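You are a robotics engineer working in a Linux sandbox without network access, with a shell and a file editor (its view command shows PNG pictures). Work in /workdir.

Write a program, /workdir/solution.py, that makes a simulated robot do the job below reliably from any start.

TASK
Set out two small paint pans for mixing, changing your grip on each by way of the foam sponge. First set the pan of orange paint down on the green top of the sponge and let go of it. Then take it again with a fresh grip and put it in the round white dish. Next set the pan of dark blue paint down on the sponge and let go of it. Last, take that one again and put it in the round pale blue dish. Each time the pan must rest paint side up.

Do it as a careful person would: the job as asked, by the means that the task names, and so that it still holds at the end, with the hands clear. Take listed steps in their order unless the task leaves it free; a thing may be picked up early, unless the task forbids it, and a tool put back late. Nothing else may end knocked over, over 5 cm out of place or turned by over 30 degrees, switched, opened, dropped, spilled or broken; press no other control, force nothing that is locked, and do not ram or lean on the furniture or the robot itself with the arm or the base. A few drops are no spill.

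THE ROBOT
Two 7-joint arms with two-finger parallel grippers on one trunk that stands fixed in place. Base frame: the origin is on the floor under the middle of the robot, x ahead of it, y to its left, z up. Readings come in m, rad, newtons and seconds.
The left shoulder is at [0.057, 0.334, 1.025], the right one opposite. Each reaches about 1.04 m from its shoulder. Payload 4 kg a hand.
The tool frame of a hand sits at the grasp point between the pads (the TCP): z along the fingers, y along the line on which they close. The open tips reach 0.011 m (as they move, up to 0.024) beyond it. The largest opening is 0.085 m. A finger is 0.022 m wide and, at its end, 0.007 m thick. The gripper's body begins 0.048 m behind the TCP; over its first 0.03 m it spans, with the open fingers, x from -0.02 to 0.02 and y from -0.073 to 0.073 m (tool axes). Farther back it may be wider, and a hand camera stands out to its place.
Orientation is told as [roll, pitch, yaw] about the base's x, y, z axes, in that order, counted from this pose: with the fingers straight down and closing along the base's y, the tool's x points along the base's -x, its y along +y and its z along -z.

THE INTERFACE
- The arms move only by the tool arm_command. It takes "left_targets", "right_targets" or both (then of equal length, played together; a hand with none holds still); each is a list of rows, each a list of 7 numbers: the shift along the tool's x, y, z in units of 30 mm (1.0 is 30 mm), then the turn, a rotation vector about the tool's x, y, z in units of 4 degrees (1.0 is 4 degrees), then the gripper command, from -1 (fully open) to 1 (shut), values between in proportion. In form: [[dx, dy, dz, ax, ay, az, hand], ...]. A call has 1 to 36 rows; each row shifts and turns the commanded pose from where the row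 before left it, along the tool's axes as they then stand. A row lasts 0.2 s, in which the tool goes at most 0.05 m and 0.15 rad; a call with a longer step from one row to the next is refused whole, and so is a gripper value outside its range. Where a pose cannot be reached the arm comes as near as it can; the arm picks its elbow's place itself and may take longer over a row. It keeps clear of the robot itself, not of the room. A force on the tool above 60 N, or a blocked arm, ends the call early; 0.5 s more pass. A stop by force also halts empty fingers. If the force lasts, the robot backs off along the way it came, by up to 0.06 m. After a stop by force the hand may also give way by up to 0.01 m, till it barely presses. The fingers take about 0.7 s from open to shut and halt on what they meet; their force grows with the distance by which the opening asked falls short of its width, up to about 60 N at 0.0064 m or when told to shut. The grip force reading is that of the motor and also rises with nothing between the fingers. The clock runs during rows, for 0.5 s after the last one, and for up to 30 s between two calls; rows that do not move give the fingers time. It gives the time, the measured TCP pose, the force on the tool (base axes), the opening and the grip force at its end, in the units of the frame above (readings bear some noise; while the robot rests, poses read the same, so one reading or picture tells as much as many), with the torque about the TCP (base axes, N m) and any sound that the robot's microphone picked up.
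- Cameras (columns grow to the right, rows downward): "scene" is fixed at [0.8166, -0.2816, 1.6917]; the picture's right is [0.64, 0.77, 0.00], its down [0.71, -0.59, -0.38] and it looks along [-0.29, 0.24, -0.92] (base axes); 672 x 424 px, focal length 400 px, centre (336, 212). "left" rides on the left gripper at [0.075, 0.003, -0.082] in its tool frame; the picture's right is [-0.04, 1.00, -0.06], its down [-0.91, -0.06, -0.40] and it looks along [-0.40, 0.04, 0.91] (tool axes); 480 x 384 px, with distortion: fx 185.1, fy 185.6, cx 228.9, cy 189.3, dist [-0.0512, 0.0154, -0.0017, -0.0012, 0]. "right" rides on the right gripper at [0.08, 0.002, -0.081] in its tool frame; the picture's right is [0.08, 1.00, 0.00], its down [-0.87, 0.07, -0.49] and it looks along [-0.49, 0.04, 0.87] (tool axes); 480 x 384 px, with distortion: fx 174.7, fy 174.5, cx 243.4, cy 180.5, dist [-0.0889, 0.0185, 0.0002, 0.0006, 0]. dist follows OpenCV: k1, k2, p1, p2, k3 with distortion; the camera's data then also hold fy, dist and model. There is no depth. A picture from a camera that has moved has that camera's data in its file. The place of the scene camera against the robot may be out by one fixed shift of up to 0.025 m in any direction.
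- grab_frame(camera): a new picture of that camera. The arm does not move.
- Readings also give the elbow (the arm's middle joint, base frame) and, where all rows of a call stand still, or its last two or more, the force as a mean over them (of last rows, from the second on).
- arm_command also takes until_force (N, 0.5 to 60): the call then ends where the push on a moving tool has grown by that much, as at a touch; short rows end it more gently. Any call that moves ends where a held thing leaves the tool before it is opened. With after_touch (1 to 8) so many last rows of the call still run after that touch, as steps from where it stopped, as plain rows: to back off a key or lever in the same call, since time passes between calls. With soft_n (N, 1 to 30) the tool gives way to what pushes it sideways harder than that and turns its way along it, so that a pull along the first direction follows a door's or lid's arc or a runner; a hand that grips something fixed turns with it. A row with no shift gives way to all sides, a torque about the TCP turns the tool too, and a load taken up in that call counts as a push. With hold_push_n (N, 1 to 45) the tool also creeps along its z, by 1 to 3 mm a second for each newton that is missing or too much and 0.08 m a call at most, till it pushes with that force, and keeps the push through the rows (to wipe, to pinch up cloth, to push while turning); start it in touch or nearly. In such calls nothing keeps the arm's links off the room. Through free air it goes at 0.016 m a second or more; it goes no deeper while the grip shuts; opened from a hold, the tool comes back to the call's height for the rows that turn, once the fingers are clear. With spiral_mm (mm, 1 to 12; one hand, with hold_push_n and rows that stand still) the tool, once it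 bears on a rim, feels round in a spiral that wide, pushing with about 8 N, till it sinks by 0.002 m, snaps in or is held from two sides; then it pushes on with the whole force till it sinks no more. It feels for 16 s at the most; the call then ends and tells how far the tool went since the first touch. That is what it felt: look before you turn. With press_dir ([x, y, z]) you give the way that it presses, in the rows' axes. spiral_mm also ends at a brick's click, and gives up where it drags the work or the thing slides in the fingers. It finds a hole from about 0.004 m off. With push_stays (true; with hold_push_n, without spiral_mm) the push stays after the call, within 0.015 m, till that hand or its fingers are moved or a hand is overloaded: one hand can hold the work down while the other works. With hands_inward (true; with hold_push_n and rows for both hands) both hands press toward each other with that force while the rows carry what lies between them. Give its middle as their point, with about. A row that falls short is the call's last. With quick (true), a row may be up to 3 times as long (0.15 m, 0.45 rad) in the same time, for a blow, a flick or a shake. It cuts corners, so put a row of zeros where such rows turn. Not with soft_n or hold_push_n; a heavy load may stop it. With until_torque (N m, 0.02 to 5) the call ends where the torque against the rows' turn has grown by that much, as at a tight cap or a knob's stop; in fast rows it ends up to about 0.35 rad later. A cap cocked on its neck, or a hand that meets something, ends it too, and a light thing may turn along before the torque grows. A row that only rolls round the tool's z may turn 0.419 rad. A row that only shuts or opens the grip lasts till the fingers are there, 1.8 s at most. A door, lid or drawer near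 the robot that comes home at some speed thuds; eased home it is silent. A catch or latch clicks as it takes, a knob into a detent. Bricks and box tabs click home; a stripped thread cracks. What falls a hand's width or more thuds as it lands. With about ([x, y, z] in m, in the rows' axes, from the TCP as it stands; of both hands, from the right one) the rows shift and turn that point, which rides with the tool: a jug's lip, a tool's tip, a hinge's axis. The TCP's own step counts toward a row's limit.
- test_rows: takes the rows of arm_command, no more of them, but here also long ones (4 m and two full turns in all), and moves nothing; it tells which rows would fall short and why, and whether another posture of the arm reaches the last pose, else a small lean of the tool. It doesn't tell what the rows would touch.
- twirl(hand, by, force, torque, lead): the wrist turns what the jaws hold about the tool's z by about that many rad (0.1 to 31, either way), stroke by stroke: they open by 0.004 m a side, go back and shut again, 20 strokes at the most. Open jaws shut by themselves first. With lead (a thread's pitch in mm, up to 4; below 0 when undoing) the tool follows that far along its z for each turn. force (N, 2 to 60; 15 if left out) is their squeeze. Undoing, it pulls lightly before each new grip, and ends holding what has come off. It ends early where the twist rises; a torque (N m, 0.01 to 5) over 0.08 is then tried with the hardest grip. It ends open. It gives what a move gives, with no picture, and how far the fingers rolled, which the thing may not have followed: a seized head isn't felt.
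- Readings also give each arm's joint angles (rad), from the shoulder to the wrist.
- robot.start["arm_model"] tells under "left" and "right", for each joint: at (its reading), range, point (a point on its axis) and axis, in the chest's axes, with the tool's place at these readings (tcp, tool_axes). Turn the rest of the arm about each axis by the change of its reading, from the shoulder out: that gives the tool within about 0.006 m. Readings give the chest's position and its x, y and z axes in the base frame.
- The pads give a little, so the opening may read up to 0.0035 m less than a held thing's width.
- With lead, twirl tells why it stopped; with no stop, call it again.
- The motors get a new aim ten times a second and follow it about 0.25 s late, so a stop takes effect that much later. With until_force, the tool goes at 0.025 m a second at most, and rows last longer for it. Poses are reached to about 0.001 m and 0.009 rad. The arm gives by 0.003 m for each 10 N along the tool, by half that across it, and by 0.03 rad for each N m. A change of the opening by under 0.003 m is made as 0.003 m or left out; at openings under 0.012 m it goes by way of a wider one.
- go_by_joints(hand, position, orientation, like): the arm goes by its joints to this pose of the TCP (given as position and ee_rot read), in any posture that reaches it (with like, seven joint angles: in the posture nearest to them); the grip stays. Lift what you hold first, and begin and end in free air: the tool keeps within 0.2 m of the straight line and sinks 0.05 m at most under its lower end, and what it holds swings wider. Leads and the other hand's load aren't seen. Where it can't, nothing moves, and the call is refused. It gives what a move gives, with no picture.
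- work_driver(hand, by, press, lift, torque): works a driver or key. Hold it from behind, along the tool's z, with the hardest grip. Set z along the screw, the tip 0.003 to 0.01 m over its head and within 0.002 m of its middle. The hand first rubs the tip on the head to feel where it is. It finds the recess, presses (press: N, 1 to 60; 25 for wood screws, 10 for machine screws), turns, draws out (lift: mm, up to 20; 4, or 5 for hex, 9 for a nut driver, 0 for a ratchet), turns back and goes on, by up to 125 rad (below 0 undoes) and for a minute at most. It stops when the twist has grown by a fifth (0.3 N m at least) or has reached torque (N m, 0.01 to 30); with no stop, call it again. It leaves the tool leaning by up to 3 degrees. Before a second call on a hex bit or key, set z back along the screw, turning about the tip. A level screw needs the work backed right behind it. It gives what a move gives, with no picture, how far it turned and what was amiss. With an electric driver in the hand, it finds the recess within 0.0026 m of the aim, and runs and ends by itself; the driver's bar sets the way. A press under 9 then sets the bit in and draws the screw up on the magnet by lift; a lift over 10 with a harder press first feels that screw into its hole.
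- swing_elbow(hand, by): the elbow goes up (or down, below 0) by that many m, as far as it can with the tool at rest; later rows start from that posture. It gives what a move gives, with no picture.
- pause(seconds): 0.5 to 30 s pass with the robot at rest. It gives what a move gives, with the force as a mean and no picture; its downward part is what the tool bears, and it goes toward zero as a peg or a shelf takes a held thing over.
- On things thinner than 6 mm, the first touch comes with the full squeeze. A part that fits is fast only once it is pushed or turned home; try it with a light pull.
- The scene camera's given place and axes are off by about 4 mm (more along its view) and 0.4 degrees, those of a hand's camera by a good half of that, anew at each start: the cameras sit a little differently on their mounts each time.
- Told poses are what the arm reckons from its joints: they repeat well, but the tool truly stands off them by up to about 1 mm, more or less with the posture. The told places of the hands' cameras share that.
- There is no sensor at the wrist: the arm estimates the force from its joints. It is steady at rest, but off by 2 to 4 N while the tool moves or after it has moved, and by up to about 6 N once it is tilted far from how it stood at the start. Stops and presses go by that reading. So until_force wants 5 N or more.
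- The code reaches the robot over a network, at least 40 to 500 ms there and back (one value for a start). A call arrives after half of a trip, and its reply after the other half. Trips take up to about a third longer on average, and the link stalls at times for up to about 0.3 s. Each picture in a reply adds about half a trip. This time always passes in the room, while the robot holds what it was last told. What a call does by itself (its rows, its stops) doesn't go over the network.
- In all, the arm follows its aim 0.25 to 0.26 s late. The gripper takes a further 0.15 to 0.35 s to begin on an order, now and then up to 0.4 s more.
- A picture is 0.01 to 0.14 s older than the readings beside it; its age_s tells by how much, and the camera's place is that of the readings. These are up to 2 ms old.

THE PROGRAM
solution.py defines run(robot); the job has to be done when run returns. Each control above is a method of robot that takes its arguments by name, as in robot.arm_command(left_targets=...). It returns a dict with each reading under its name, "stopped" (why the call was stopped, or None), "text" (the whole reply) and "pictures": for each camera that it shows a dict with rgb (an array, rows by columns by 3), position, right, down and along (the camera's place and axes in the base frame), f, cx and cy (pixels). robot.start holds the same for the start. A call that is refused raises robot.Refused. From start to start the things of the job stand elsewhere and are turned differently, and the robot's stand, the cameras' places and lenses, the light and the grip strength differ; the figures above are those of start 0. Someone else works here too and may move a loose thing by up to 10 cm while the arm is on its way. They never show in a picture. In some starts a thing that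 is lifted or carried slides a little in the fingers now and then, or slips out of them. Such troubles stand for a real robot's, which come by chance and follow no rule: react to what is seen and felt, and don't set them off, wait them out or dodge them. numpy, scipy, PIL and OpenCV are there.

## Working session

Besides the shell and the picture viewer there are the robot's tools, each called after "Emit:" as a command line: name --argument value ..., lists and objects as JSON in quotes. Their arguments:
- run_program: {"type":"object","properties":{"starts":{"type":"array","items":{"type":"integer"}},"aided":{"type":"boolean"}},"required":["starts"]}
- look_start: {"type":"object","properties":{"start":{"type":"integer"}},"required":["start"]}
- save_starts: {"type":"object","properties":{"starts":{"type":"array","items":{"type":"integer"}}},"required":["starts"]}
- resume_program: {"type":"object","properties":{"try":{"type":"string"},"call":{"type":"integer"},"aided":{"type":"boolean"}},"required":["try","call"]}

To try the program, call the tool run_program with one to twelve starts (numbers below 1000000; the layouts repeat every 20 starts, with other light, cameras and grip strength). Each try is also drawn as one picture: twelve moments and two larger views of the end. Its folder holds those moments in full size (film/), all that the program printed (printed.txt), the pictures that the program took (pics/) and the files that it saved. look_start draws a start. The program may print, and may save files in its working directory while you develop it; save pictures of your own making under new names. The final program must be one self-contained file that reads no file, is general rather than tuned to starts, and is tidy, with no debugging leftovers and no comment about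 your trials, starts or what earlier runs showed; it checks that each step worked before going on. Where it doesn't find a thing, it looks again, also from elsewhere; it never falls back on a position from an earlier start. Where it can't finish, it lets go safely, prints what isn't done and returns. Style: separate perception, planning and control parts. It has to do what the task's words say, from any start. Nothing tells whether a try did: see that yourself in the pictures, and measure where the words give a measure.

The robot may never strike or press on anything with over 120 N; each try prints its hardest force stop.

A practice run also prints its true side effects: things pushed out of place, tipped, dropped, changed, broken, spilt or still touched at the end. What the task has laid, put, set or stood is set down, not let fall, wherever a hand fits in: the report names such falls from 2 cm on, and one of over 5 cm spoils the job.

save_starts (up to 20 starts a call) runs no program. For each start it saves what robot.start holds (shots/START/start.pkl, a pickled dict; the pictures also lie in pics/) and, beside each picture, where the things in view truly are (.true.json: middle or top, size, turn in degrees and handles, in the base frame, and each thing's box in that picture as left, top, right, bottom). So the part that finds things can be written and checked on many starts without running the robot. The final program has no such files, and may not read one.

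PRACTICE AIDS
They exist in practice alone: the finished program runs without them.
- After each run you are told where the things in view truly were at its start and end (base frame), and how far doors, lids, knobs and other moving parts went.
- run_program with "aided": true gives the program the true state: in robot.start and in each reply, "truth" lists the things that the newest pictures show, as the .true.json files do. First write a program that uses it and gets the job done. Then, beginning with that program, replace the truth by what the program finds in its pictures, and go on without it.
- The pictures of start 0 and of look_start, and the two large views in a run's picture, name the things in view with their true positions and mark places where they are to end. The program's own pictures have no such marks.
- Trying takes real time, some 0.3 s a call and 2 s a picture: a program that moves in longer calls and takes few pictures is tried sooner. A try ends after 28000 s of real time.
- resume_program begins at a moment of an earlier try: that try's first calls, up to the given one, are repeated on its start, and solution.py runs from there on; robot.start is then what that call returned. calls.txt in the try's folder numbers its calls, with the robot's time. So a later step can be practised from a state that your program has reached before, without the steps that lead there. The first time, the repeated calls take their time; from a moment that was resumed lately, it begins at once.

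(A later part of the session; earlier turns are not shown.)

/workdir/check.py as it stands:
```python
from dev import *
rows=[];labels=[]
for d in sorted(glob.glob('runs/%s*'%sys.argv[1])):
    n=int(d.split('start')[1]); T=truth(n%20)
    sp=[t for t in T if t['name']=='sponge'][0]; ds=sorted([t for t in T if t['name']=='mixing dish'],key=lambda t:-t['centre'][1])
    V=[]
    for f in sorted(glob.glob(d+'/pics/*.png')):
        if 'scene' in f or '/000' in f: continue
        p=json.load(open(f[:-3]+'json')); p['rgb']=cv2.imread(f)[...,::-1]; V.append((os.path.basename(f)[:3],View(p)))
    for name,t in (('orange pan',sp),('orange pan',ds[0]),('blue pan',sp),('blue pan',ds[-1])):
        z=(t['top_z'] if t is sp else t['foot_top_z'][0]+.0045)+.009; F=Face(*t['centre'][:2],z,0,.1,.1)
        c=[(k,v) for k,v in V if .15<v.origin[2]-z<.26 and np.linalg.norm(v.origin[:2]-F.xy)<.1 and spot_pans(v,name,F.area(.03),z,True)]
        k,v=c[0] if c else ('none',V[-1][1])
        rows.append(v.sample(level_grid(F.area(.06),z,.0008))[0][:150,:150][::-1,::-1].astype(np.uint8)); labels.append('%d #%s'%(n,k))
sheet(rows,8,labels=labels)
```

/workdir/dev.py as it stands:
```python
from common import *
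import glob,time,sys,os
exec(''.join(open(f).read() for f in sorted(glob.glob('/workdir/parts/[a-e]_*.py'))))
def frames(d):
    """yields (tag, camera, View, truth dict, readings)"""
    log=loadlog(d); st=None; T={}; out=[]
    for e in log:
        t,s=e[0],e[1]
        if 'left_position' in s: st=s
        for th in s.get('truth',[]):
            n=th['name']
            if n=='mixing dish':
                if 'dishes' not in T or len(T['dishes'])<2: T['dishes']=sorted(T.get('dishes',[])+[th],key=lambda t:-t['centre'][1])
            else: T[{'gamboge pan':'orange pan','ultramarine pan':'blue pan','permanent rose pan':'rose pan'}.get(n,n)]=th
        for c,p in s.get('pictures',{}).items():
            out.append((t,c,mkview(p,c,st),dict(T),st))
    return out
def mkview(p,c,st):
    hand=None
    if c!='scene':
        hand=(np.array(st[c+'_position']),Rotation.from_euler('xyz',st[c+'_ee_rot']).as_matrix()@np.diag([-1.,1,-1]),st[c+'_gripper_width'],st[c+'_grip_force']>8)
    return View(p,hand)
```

View /tmp/a.png

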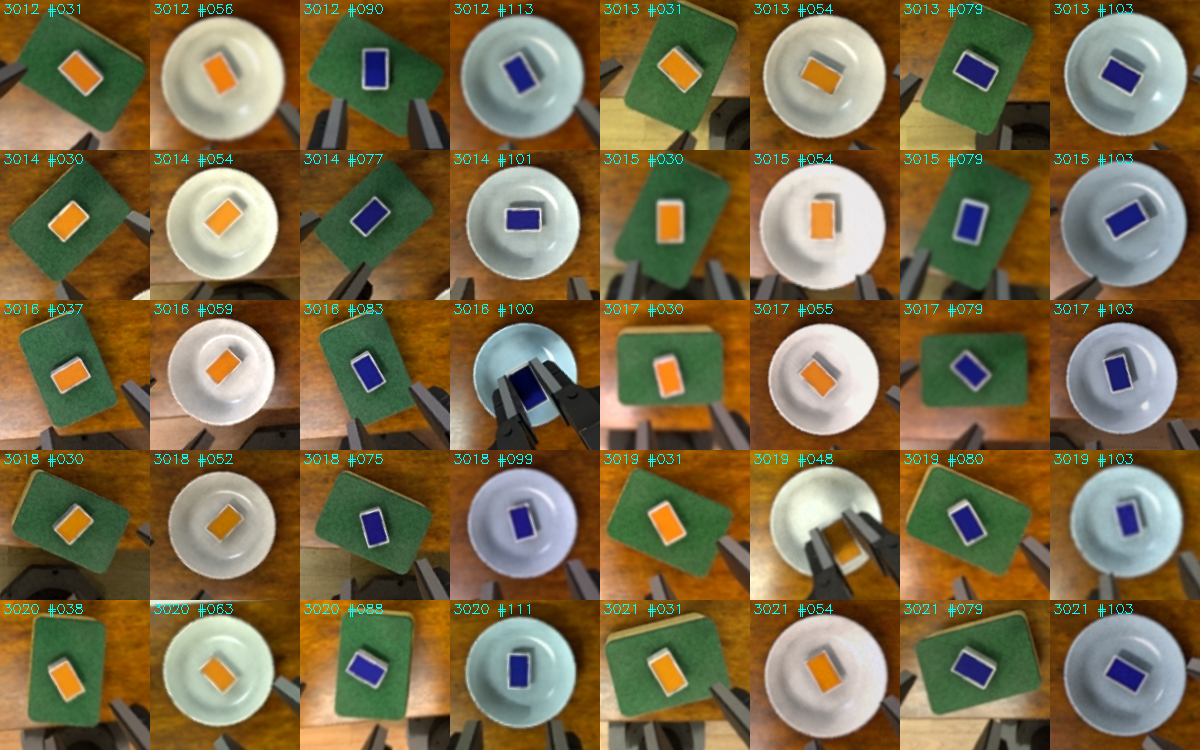

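Emit:
run_program --starts '[5002,5003,5004,5005,5006,5007,5008,5009,5010,5011]' --aided false

```text
start 5002: the program ran to its end; ended at 174 s after 84 calls; force stops 0; side effects: none; picture: runs/028_start5002/film.png
truly, at the start (base frame, m): gamboge pan middle [0.61, 0.201, 0.713], turned 161.0 degrees; sponge middle [0.606, 0.109, 0.724]; mixing dish middle [0.733, -0.009, 0.719], turned 107.0 degrees; ultramarine pan middle [0.666, 0.367, 0.713], turned 106.0 degrees; mixing dish middle [0.733, -0.148, 0.719], turned -164.0 degrees; measuring jug middle [0.686, 0.595, 0.775], turned -94.0 degrees; kitchen roll middle [0.815, 0.376, 0.809], turned -131.0 degrees; brush drawer middle [0.729, 0.422, 0.622], slid to 0.0 (shut 0.0, open 0.311); paint tin lid middle [0.838, 0.572, 0.727], turned to -0.0 degrees (shut 0.0, open 180.0); paint tin middle [0.838, 0.572, 0.716], turned -89.0 degrees; permanent rose pan middle [0.765, 0.237, 0.713], turned -72.0 degrees; test paper middle [0.887, 0.42, 0.709], its own corners [[0.811, 0.458, 0.709], [0.822, 0.364, 0.709], [0.963, 0.382, 0.709], [0.951, 0.475, 0.709]], 100% lying open; brush pot middle [0.76, -0.304, 0.755], turned 78.0 degrees; eraser middle [0.818, 0.713, 0.714], turned -61.0 degrees; paint drawer middle [0.774, -0.199, 0.622], slid to 0.0 (shut 0.0, open 0.311); small paintbrush middle [0.894, -0.068, 0.712], turned 3.0 degrees
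truly, at the end (base frame, m): gamboge pan middle [0.733, -0.009, 0.717], turned 75.0 degrees; sponge middle [0.606, 0.109, 0.724]; mixing dish middle [0.733, -0.009, 0.719], turned 107.0 degrees; ultramarine pan middle [0.734, -0.148, 0.717], turned 150.0 degrees; mixing dish middle [0.733, -0.148, 0.719], turned -164.0 degrees; kitchen roll middle [0.815, 0.376, 0.809], turned -131.0 degrees; brush pot middle [0.76, -0.304, 0.755], turned 78.0 degrees
truly, parts that move: brush drawer slides from 0 (shut) to 311 (open) mm: 0 at the start, 0 to 0 on the way, 0 at the end; paint tin lid turns from 0 (shut) to 180 (open) degrees: -0 at the start, -0 to -0 on the way, -0 at the end; paint drawer slides from 0 (shut) to 311 (open) mm: 0 at the start, 0 to 0 on the way, 0 at the end; round paintbrush bristles turns from 0 (shut) to 55 (open) degrees: 0 at the start, 0 to 0 on the way, 0 at the end; black paintbrush bristles turns from 0 (shut) to 55 (open) degrees: 0 at the start, 0 to 0 on the way, 0 at the end; small paintbrush bristles turns from 0 (shut) to 55 (open) degrees: 0 at the start, 0 to 0 on the way, 0 at the end

start 5003: the program ran to its end; ended at 162 s after 84 calls; force stops 0; side effects: none; picture: runs/028_start5003/film.png
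truly, at the start (base frame, m): gamboge pan middle [0.718, 0.257, 0.813], turned -59.0 degrees; sponge middle [0.661, 0.095, 0.825]; mixing dish middle [0.777, -0.043, 0.82], turned -160.0 degrees; ultramarine pan middle [0.756, 0.36, 0.813], turned 3.0 degrees; mixing dish middle [0.69, -0.245, 0.82], turned -38.0 degrees
truly, at the end (base frame, m): gamboge pan middle [0.777, -0.042, 0.817], turned -90.0 degrees; sponge middle [0.661, 0.095, 0.825]; mixing dish middle [0.777, -0.042, 0.82], turned -160.0 degrees; ultramarine pan middle [0.691, -0.243, 0.817], turned -75.0 degrees; mixing dish middle [0.69, -0.244, 0.82], turned -38.0 degrees; brush pot middle [0.809, -0.379, 0.865], turned -140.0 degrees
truly, parts that move: round paintbrush bristles turns from 0 (shut) to 55 (open) degrees: 0 at the start, 0 to 0 on the way, 0 at the end; paint tin lid turns from 0 (shut) to 180 (open) degrees: -0 at the start, -0 to -0 on the way, -0 at the end

start 5004: the program ran to its end; ended at 157 s after 91 calls; force stops 0; side effects: none; picture: runs/028_start5004/film.png
truly, at the start (base frame, m): gamboge pan middle [0.62, 0.11, 0.811], turned 75.0 degrees; sponge middle [0.664, -0.047, 0.824]; mixing dish middle [0.639, -0.257, 0.819], turned -73.0 degrees; ultramarine pan middle [0.747, 0.242, 0.811], turned -136.0 degrees; mixing dish middle [0.699, -0.469, 0.819], turned -21.0 degrees
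truly, at the end (base frame, m): gamboge pan middle [0.642, -0.258, 0.816], turned 90.0 degrees; sponge middle [0.664, -0.047, 0.824]; mixing dish middle [0.64, -0.257, 0.819], turned -72.0 degrees; ultramarine pan middle [0.702, -0.469, 0.816], turned -135.0 degrees; mixing dish middle [0.699, -0.469, 0.819], turned -21.0 degrees; brush pot middle [0.638, -0.701, 0.862], turned -163.0 degrees
truly, parts that move: round paintbrush bristles turns from 0 (shut) to 55 (open) degrees: 0 at the start, 0 to 0 on the way, 0 at the end; paint tin lid turns from 0 (shut) to 180 (open) degrees: -0 at the start, -0 to -0 on the way, -0 at the end; mister button slides from 0 (shut) to 6 (open) mm: -0 at the start, -0 to -0 on the way, -0 at the end
Bringing the orange pan to the sponge: the orange pan lies otherwise than it was seen

start 5005: the program ran to its end; ended at 180 s after 92 calls; force stops 0; side effects: none; picture: runs/028_start5005/film.png
truly, at the start (base frame, m): gamboge pan middle [0.616, 0.214, 0.783], turned 124.0 degrees; sponge middle [0.567, 0.097, 0.795]; mixing dish middle [0.618, -0.034, 0.79], turned 24.0 degrees; ultramarine pan middle [0.653, 0.371, 0.783], turned -42.0 degrees; mixing dish middle [0.755, -0.287, 0.79], turned 56.0 degrees; permanent rose pan middle [0.734, 0.24, 0.783], turned -65.0 degrees; paint drawer middle [0.754, -0.242, 0.682], slid to 0.0 (shut 0.0, open 0.346)
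truly, at the end (base frame, m): gamboge pan middle [0.619, -0.031, 0.787], turned 105.0 degrees; sponge middle [0.567, 0.097, 0.795]; mixing dish middle [0.619, -0.033, 0.79], turned 24.0 degrees; ultramarine pan middle [0.755, -0.286, 0.787], turned 150.0 degrees; mixing dish middle [0.756, -0.287, 0.79], turned 56.0 degrees; permanent rose pan middle [0.734, 0.24, 0.783], turned -65.0 degrees
truly, parts that move: paint drawer slides from 0 (shut) to 346 (open) mm: 0 at the start, 0 to 0 on the way, 0 at the end; round paintbrush bristles turns from 0 (shut) to 55 (open) degrees: 0 at the start, 0 to 0 on the way, 0 at the end; brush drawer slides from 0 (shut) to 346 (open) mm: 0 at the start, 0 to 0 on the way, 0 at the end; paint tin lid turns from 0 (shut) to 180 (open) degrees: -0 at the start, -0 to -0 on the way, -0 at the end
Bringing the orange pan to the sponge: the orange pan lies otherwise than it was seen

start 5006: the program ran to its end; ended at 168 s after 84 calls; force stops 0; side effects: none; picture: runs/028_start5006/film.png
truly, at the start (base frame, m): gamboge pan middle [0.584, 0.136, 0.726], turned -167.0 degrees; sponge middle [0.61, 0.009, 0.738]; mixing dish middle [0.71, -0.127, 0.733], turned 157.0 degrees; ultramarine pan middle [0.755, 0.192, 0.726], turned 179.0 degrees; mixing dish middle [0.632, -0.424, 0.733], turned -144.0 degrees; measuring jug middle [0.671, 0.428, 0.797], turned 27.0 degrees; permanent rose pan middle [0.783, 0.14, 0.726], turned -93.0 degrees; paint drawer middle [0.734, -0.293, 0.634], slid to 0.0 (shut 0.0, open 0.317)
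truly, at the end (base frame, m): gamboge pan middle [0.711, -0.128, 0.73], turned 75.0 degrees; sponge middle [0.61, 0.009, 0.738]; mixing dish middle [0.711, -0.127, 0.733], turned 157.0 degrees; ultramarine pan middle [0.633, -0.425, 0.73], turned 105.0 degrees; mixing dish middle [0.633, -0.425, 0.733], turned -144.0 degrees; measuring jug middle [0.671, 0.428, 0.797], turned 27.0 degrees
truly, parts that move: paint drawer slides from 0 (shut) to 317 (open) mm: 0 at the start, 0 to 0 on the way, 0 at the end; brush drawer slides from 0 (shut) to 317 (open) mm: 0 at the start, 0 to 0 on the way, 0 at the end; round paintbrush bristles turns from 0 (shut) to 55 (open) degrees: 0 at the start, 0 to 0 on the way, 0 at the end; paint tin lid turns from 0 (shut) to 180 (open) degrees: -0 at the start, -0 to -0 on the way, -0 at the end

start 5007: the program ran to its end; ended at 147 s after 82 calls; force stops 0; side effects: none; picture: runs/028_start5007/film.png
truly, at the start (base frame, m): gamboge pan middle [0.629, 0.195, 0.711], turned 154.0 degrees; sponge middle [0.696, 0.189, 0.722]; mixing dish middle [0.653, 0.023, 0.718], turned -60.0 degrees; ultramarine pan middle [0.696, 0.368, 0.711], turned 65.0 degrees; mixing dish middle [0.69, -0.14, 0.718], turned 40.0 degrees; kitchen roll middle [0.695, 0.525, 0.811], turned 119.0 degrees; permanent rose pan middle [0.767, 0.242, 0.711], turned -88.0 degrees; brush drawer middle [0.741, 0.446, 0.621], slid to 0.0 (shut 0.0, open 0.31); paint drawer middle [0.808, -0.17, 0.621], slid to 0.0 (shut 0.0, open 0.31)
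truly, at the end (base frame, m): gamboge pan middle [0.659, 0.025, 0.715], turned -135.0 degrees; sponge middle [0.696, 0.189, 0.722]; mixing dish middle [0.653, 0.023, 0.718], turned -60.0 degrees; ultramarine pan middle [0.695, -0.136, 0.715], turned 60.0 degrees; mixing dish middle [0.69, -0.14, 0.718], turned 40.0 degrees; kitchen roll middle [0.695, 0.525, 0.811], turned 119.0 degrees
truly, parts that move: brush drawer slides from 0 (shut) to 310 (open) mm: 0 at the start, 0 to 0 on the way, 0 at the end; paint drawer slides from 0 (shut) to 310 (open) mm: 0 at the start, 0 to 0 on the way, 0 at the end; round paintbrush bristles turns from 0 (shut) to 55 (open) degrees: 0 at the start, 0 to 0 on the way, 0 at the end; paint tin lid turns from 0 (shut) to 180 (open) degrees: -0 at the start, -0 to -0 on the way, -0 at the end

start 5008: the program ran to its end; ended at 159 s after 84 calls; force stops 0; side effects: none; picture: runs/028_start5008/film.png
truly, at the start (base frame, m): gamboge pan middle [0.7, 0.219, 0.799], turned 147.0 degrees; sponge middle [0.687, 0.017, 0.812]; mixing dish middle [0.732, -0.13, 0.807], turned 180.0 degrees; ultramarine pan middle [0.758, 0.368, 0.799], turned 28.0 degrees; mixing dish middle [0.734, -0.391, 0.807], turned 104.0 degrees
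truly, at the end (base frame, m): gamboge pan middle [0.732, -0.128, 0.804], turned 120.0 degrees; sponge middle [0.687, 0.018, 0.812]; mixing dish middle [0.733, -0.13, 0.807], turned 180.0 degrees; ultramarine pan middle [0.734, -0.391, 0.804], turned -90.0 degrees; mixing dish middle [0.735, -0.391, 0.807], turned 104.0 degrees; measuring jug middle [0.725, -0.608, 0.866], turned 117.0 degrees
truly, parts that move: brush drawer slides from 0 (shut) to 347 (open) mm: 0 at the start, 0 to 0 on the way, 0 at the end; round paintbrush bristles turns from 0 (shut) to 55 (open) degrees: 0 at the start, 0 to 0 on the way, 0 at the end; paint tin lid turns from 0 (shut) to 180 (open) degrees: -0 at the start, -0 to -0 on the way, -0 at the end; paint drawer slides from 0 (shut) to 347 (open) mm: 0 at the start, 0 to 0 on the way, 0 at the end; mister button slides from 0 (shut) to 6 (open) mm: -0 at the start, -0 to -0 on the way, -0 at the end

start 5009: the program ran to its end; ended at 179 s after 84 calls; force stops 0; side effects: none; picture: runs/028_start5009/film.png
truly, at the start (base frame, m): gamboge pan middle [0.613, 0.242, 0.778], turned -89.0 degrees; sponge middle [0.592, 0.084, 0.79]; mixing dish middle [0.668, -0.108, 0.785], turned 75.0 degrees; ultramarine pan middle [0.667, 0.3, 0.778], turned 99.0 degrees; mixing dish middle [0.72, -0.427, 0.785], turned -44.0 degrees; brush pot middle [0.585, -0.248, 0.823], turned -14.0 degrees; permanent rose pan middle [0.737, 0.136, 0.778], turned -56.0 degrees
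truly, at the end (base frame, m): gamboge pan middle [0.669, -0.106, 0.782], turned -75.0 degrees; sponge middle [0.592, 0.084, 0.79]; mixing dish middle [0.668, -0.108, 0.785], turned 75.0 degrees; ultramarine pan middle [0.722, -0.425, 0.782], turned 45.0 degrees; mixing dish middle [0.72, -0.427, 0.785], turned -44.0 degrees; measuring jug middle [0.639, 0.503, 0.846], turned -144.0 degrees; brush pot middle [0.585, -0.248, 0.823], turned -14.0 degrees
truly, parts that move: paint drawer slides from 0 (shut) to 339 (open) mm: 0 at the start, 0 to 0 on the way, 0 at the end; brush drawer slides from 0 (shut) to 339 (open) mm: 0 at the start, 0 to 0 on the way, 0 at the end; round paintbrush bristles turns from 0 (shut) to 55 (open) degrees: 0 at the start, 0 to 0 on the way, 0 at the end; paint tin lid turns from 0 (shut) to 180 (open) degrees: -0 at the start, -0 to -0 on the way, -0 at the end

start 5010: the program ran to its end; ended at 149 s after 82 calls; force stops 0; side effects: none; picture: runs/028_start5010/film.png
truly, at the start (base frame, m): gamboge pan middle [0.654, 0.259, 0.78], turned 26.0 degrees; sponge middle [0.625, 0.149, 0.792]; mixing dish middle [0.608, -0.05, 0.788], turned -110.0 degrees; ultramarine pan middle [0.69, 0.353, 0.78], turned -104.0 degrees; mixing dish middle [0.639, -0.396, 0.788], turned 38.0 degrees; permanent rose pan middle [0.764, 0.203, 0.78], turned -54.0 degrees; brush drawer middle [0.747, 0.417, 0.681], slid to 0.0 (shut 0.0, open 0.341); test paper middle [0.919, 0.397, 0.776], its own corners [[0.84, 0.446, 0.776], [0.843, 0.343, 0.776], [0.998, 0.347, 0.776], [0.995, 0.45, 0.776]], 100% lying open; paint tin lid middle [0.883, 0.556, 0.796], turned to -0.0 degrees (shut 0.0, open 180.0); paint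 tin middle [0.883, 0.555, 0.783], turned -120.0 degrees
truly, at the end (base frame, m): gamboge pan middle [0.61, -0.051, 0.785], turned 45.0 degrees; sponge middle [0.625, 0.149, 0.792]; mixing dish middle [0.609, -0.051, 0.788], turned -110.0 degrees; ultramarine pan middle [0.641, -0.397, 0.785], turned -90.0 degrees; mixing dish middle [0.64, -0.396, 0.788], turned 38.0 degrees
truly, parts that move: brush drawer slides from 0 (shut) to 341 (open) mm: 0 at the start, 0 to 0 on the way, 0 at the end; paint tin lid turns from 0 (shut) to 180 (open) degrees: -0 at the start, -0 to -0 on the way, -0 at the end; paint drawer slides from 0 (shut) to 341 (open) mm: 0 at the start, 0 to 0 on the way, 0 at the end; round paintbrush bristles turns from 0 (shut) to 55 (open) degrees: 0 at the start, 0 to 0 on the way, 0 at the end; black paintbrush bristles turns from 0 (shut) to 55 (open) degrees: 0 at the start, 0 to 0 on the way, 0 at the end

start 5011: the program ran to its end; ended at 167 s after 99 calls; force stops 0; side effects: none; picture: runs/028_start5011/film.png
truly, at the start (base frame, m): gamboge pan middle [0.581, 0.208, 0.805], turned -51.0 degrees; sponge middle [0.611, 0.056, 0.817]; mixing dish middle [0.566, -0.106, 0.812], turned -166.0 degrees; ultramarine pan middle [0.701, 0.303, 0.805], turned 180.0 degrees; mixing dish middle [0.672, -0.264, 0.812], turned 122.0 degrees
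truly, at the end (base frame, m): gamboge pan middle [0.566, -0.107, 0.809], turned -60.0 degrees; sponge middle [0.611, 0.056, 0.817]; mixing dish middle [0.567, -0.106, 0.812], turned -166.0 degrees; ultramarine pan middle [0.673, -0.264, 0.809], turned 135.0 degrees; mixing dish middle [0.672, -0.264, 0.812], turned 122.0 degrees
truly, parts that move: paint drawer slides from 0 (shut) to 350 (open) mm: 0 at the start, 0 to 0 on the way, 0 at the end; brush drawer slides from 0 (shut) to 350 (open) mm: 0 at the start, 0 to 0 on the way, 0 at the end; black paintbrush bristles turns from 0 (shut) to 55 (open) degrees: 0 at the start, 0 to 0 on the way, 0 at the end; round paintbrush bristles turns from 0 (shut) to 55 (open) degrees: 0 at the start, 0 to 0 on the way, 0 at the end; paint tin lid turns from 0 (shut) to 180 (open) degrees: -0 at the start, -0 to -0 on the way, -0 at the end
Bringing the orange pan to the sponge: stopped in row 4 (left hand): the held thing left the tool; the commanded pose is now the measured one
```

```bash
cd /workdir; sed -i "s/sorted(glob.glob('runs\/%s\*'%sys.argv\[1\]))/sorted(sum([glob.glob('runs\/%s*'%a) for a in sys.argv[1:]],[]))/; s/k,v=c\[0\] if c/k,v=max(c,key=lambda kv:kv[1].origin[2]) if c/" check.py; python3 check.py 027_start3016 027_start3019 028
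```

```text
(no output)
```

View /tmp/a.png

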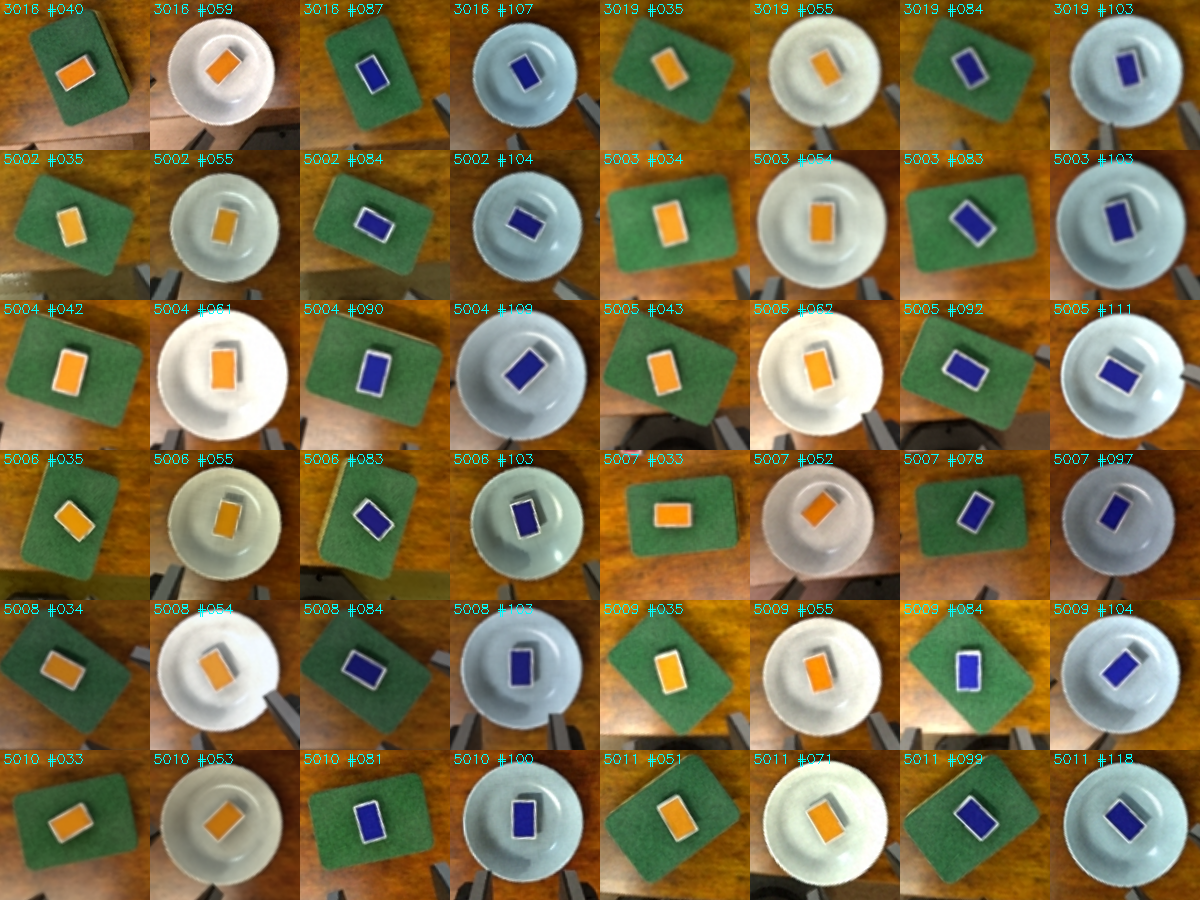

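View /workdir/runs/028_start5011/film.png

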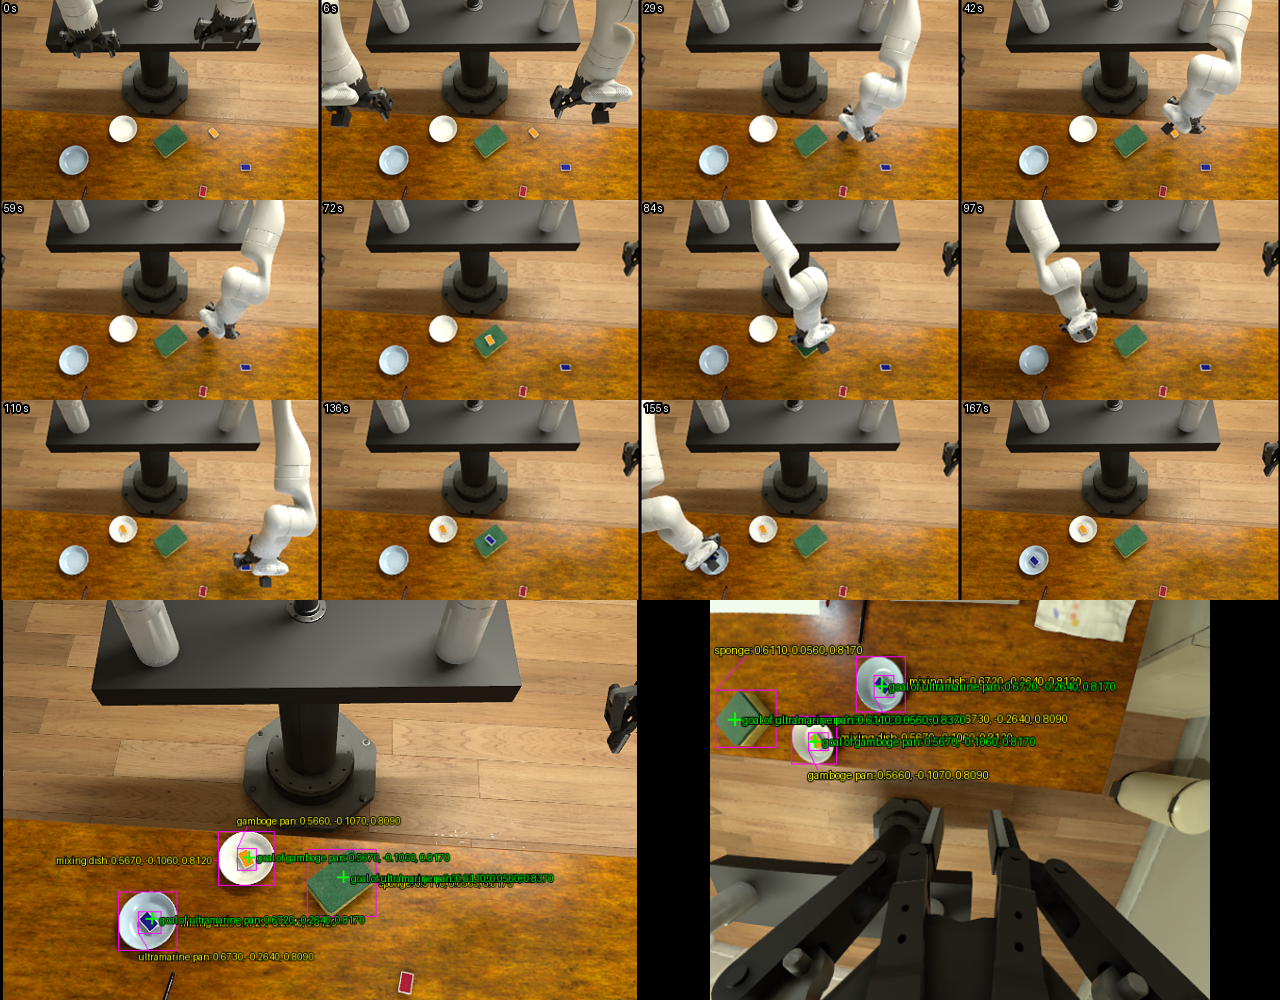

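```bash
cd /workdir; cmp solution.py runs/028_start5011/solution.py && cmp solution.py runs/027_start3012/solution.py && echo same; cat runs/027*/printed.txt runs/028*/printed.txt | sort | uniq -c; tail -12 solution.py
```

```text
same
      1 Bringing the blue pan to the sponge: the blue pan lies otherwise than it was seen
      1 Bringing the orange pan to the sponge: stopped in row 4 (left hand): the held thing left the tool; the commanded pose is now the measured one
      4 Bringing the orange pan to the sponge: the orange pan lies otherwise than it was seen
            self.release()


def run(robot):
    job = Job(robot)
    for part in (job.do, job.let_go, lambda: job.park(job.hand)):
        try:
            part()
        except (Failure, Hitch, robot.Refused) as trouble:
            print(f"Stopped: {trouble}")
    for pan, goal in job.open_steps:
        print(f"Not done: setting the {pan} down on the {goal}")
```

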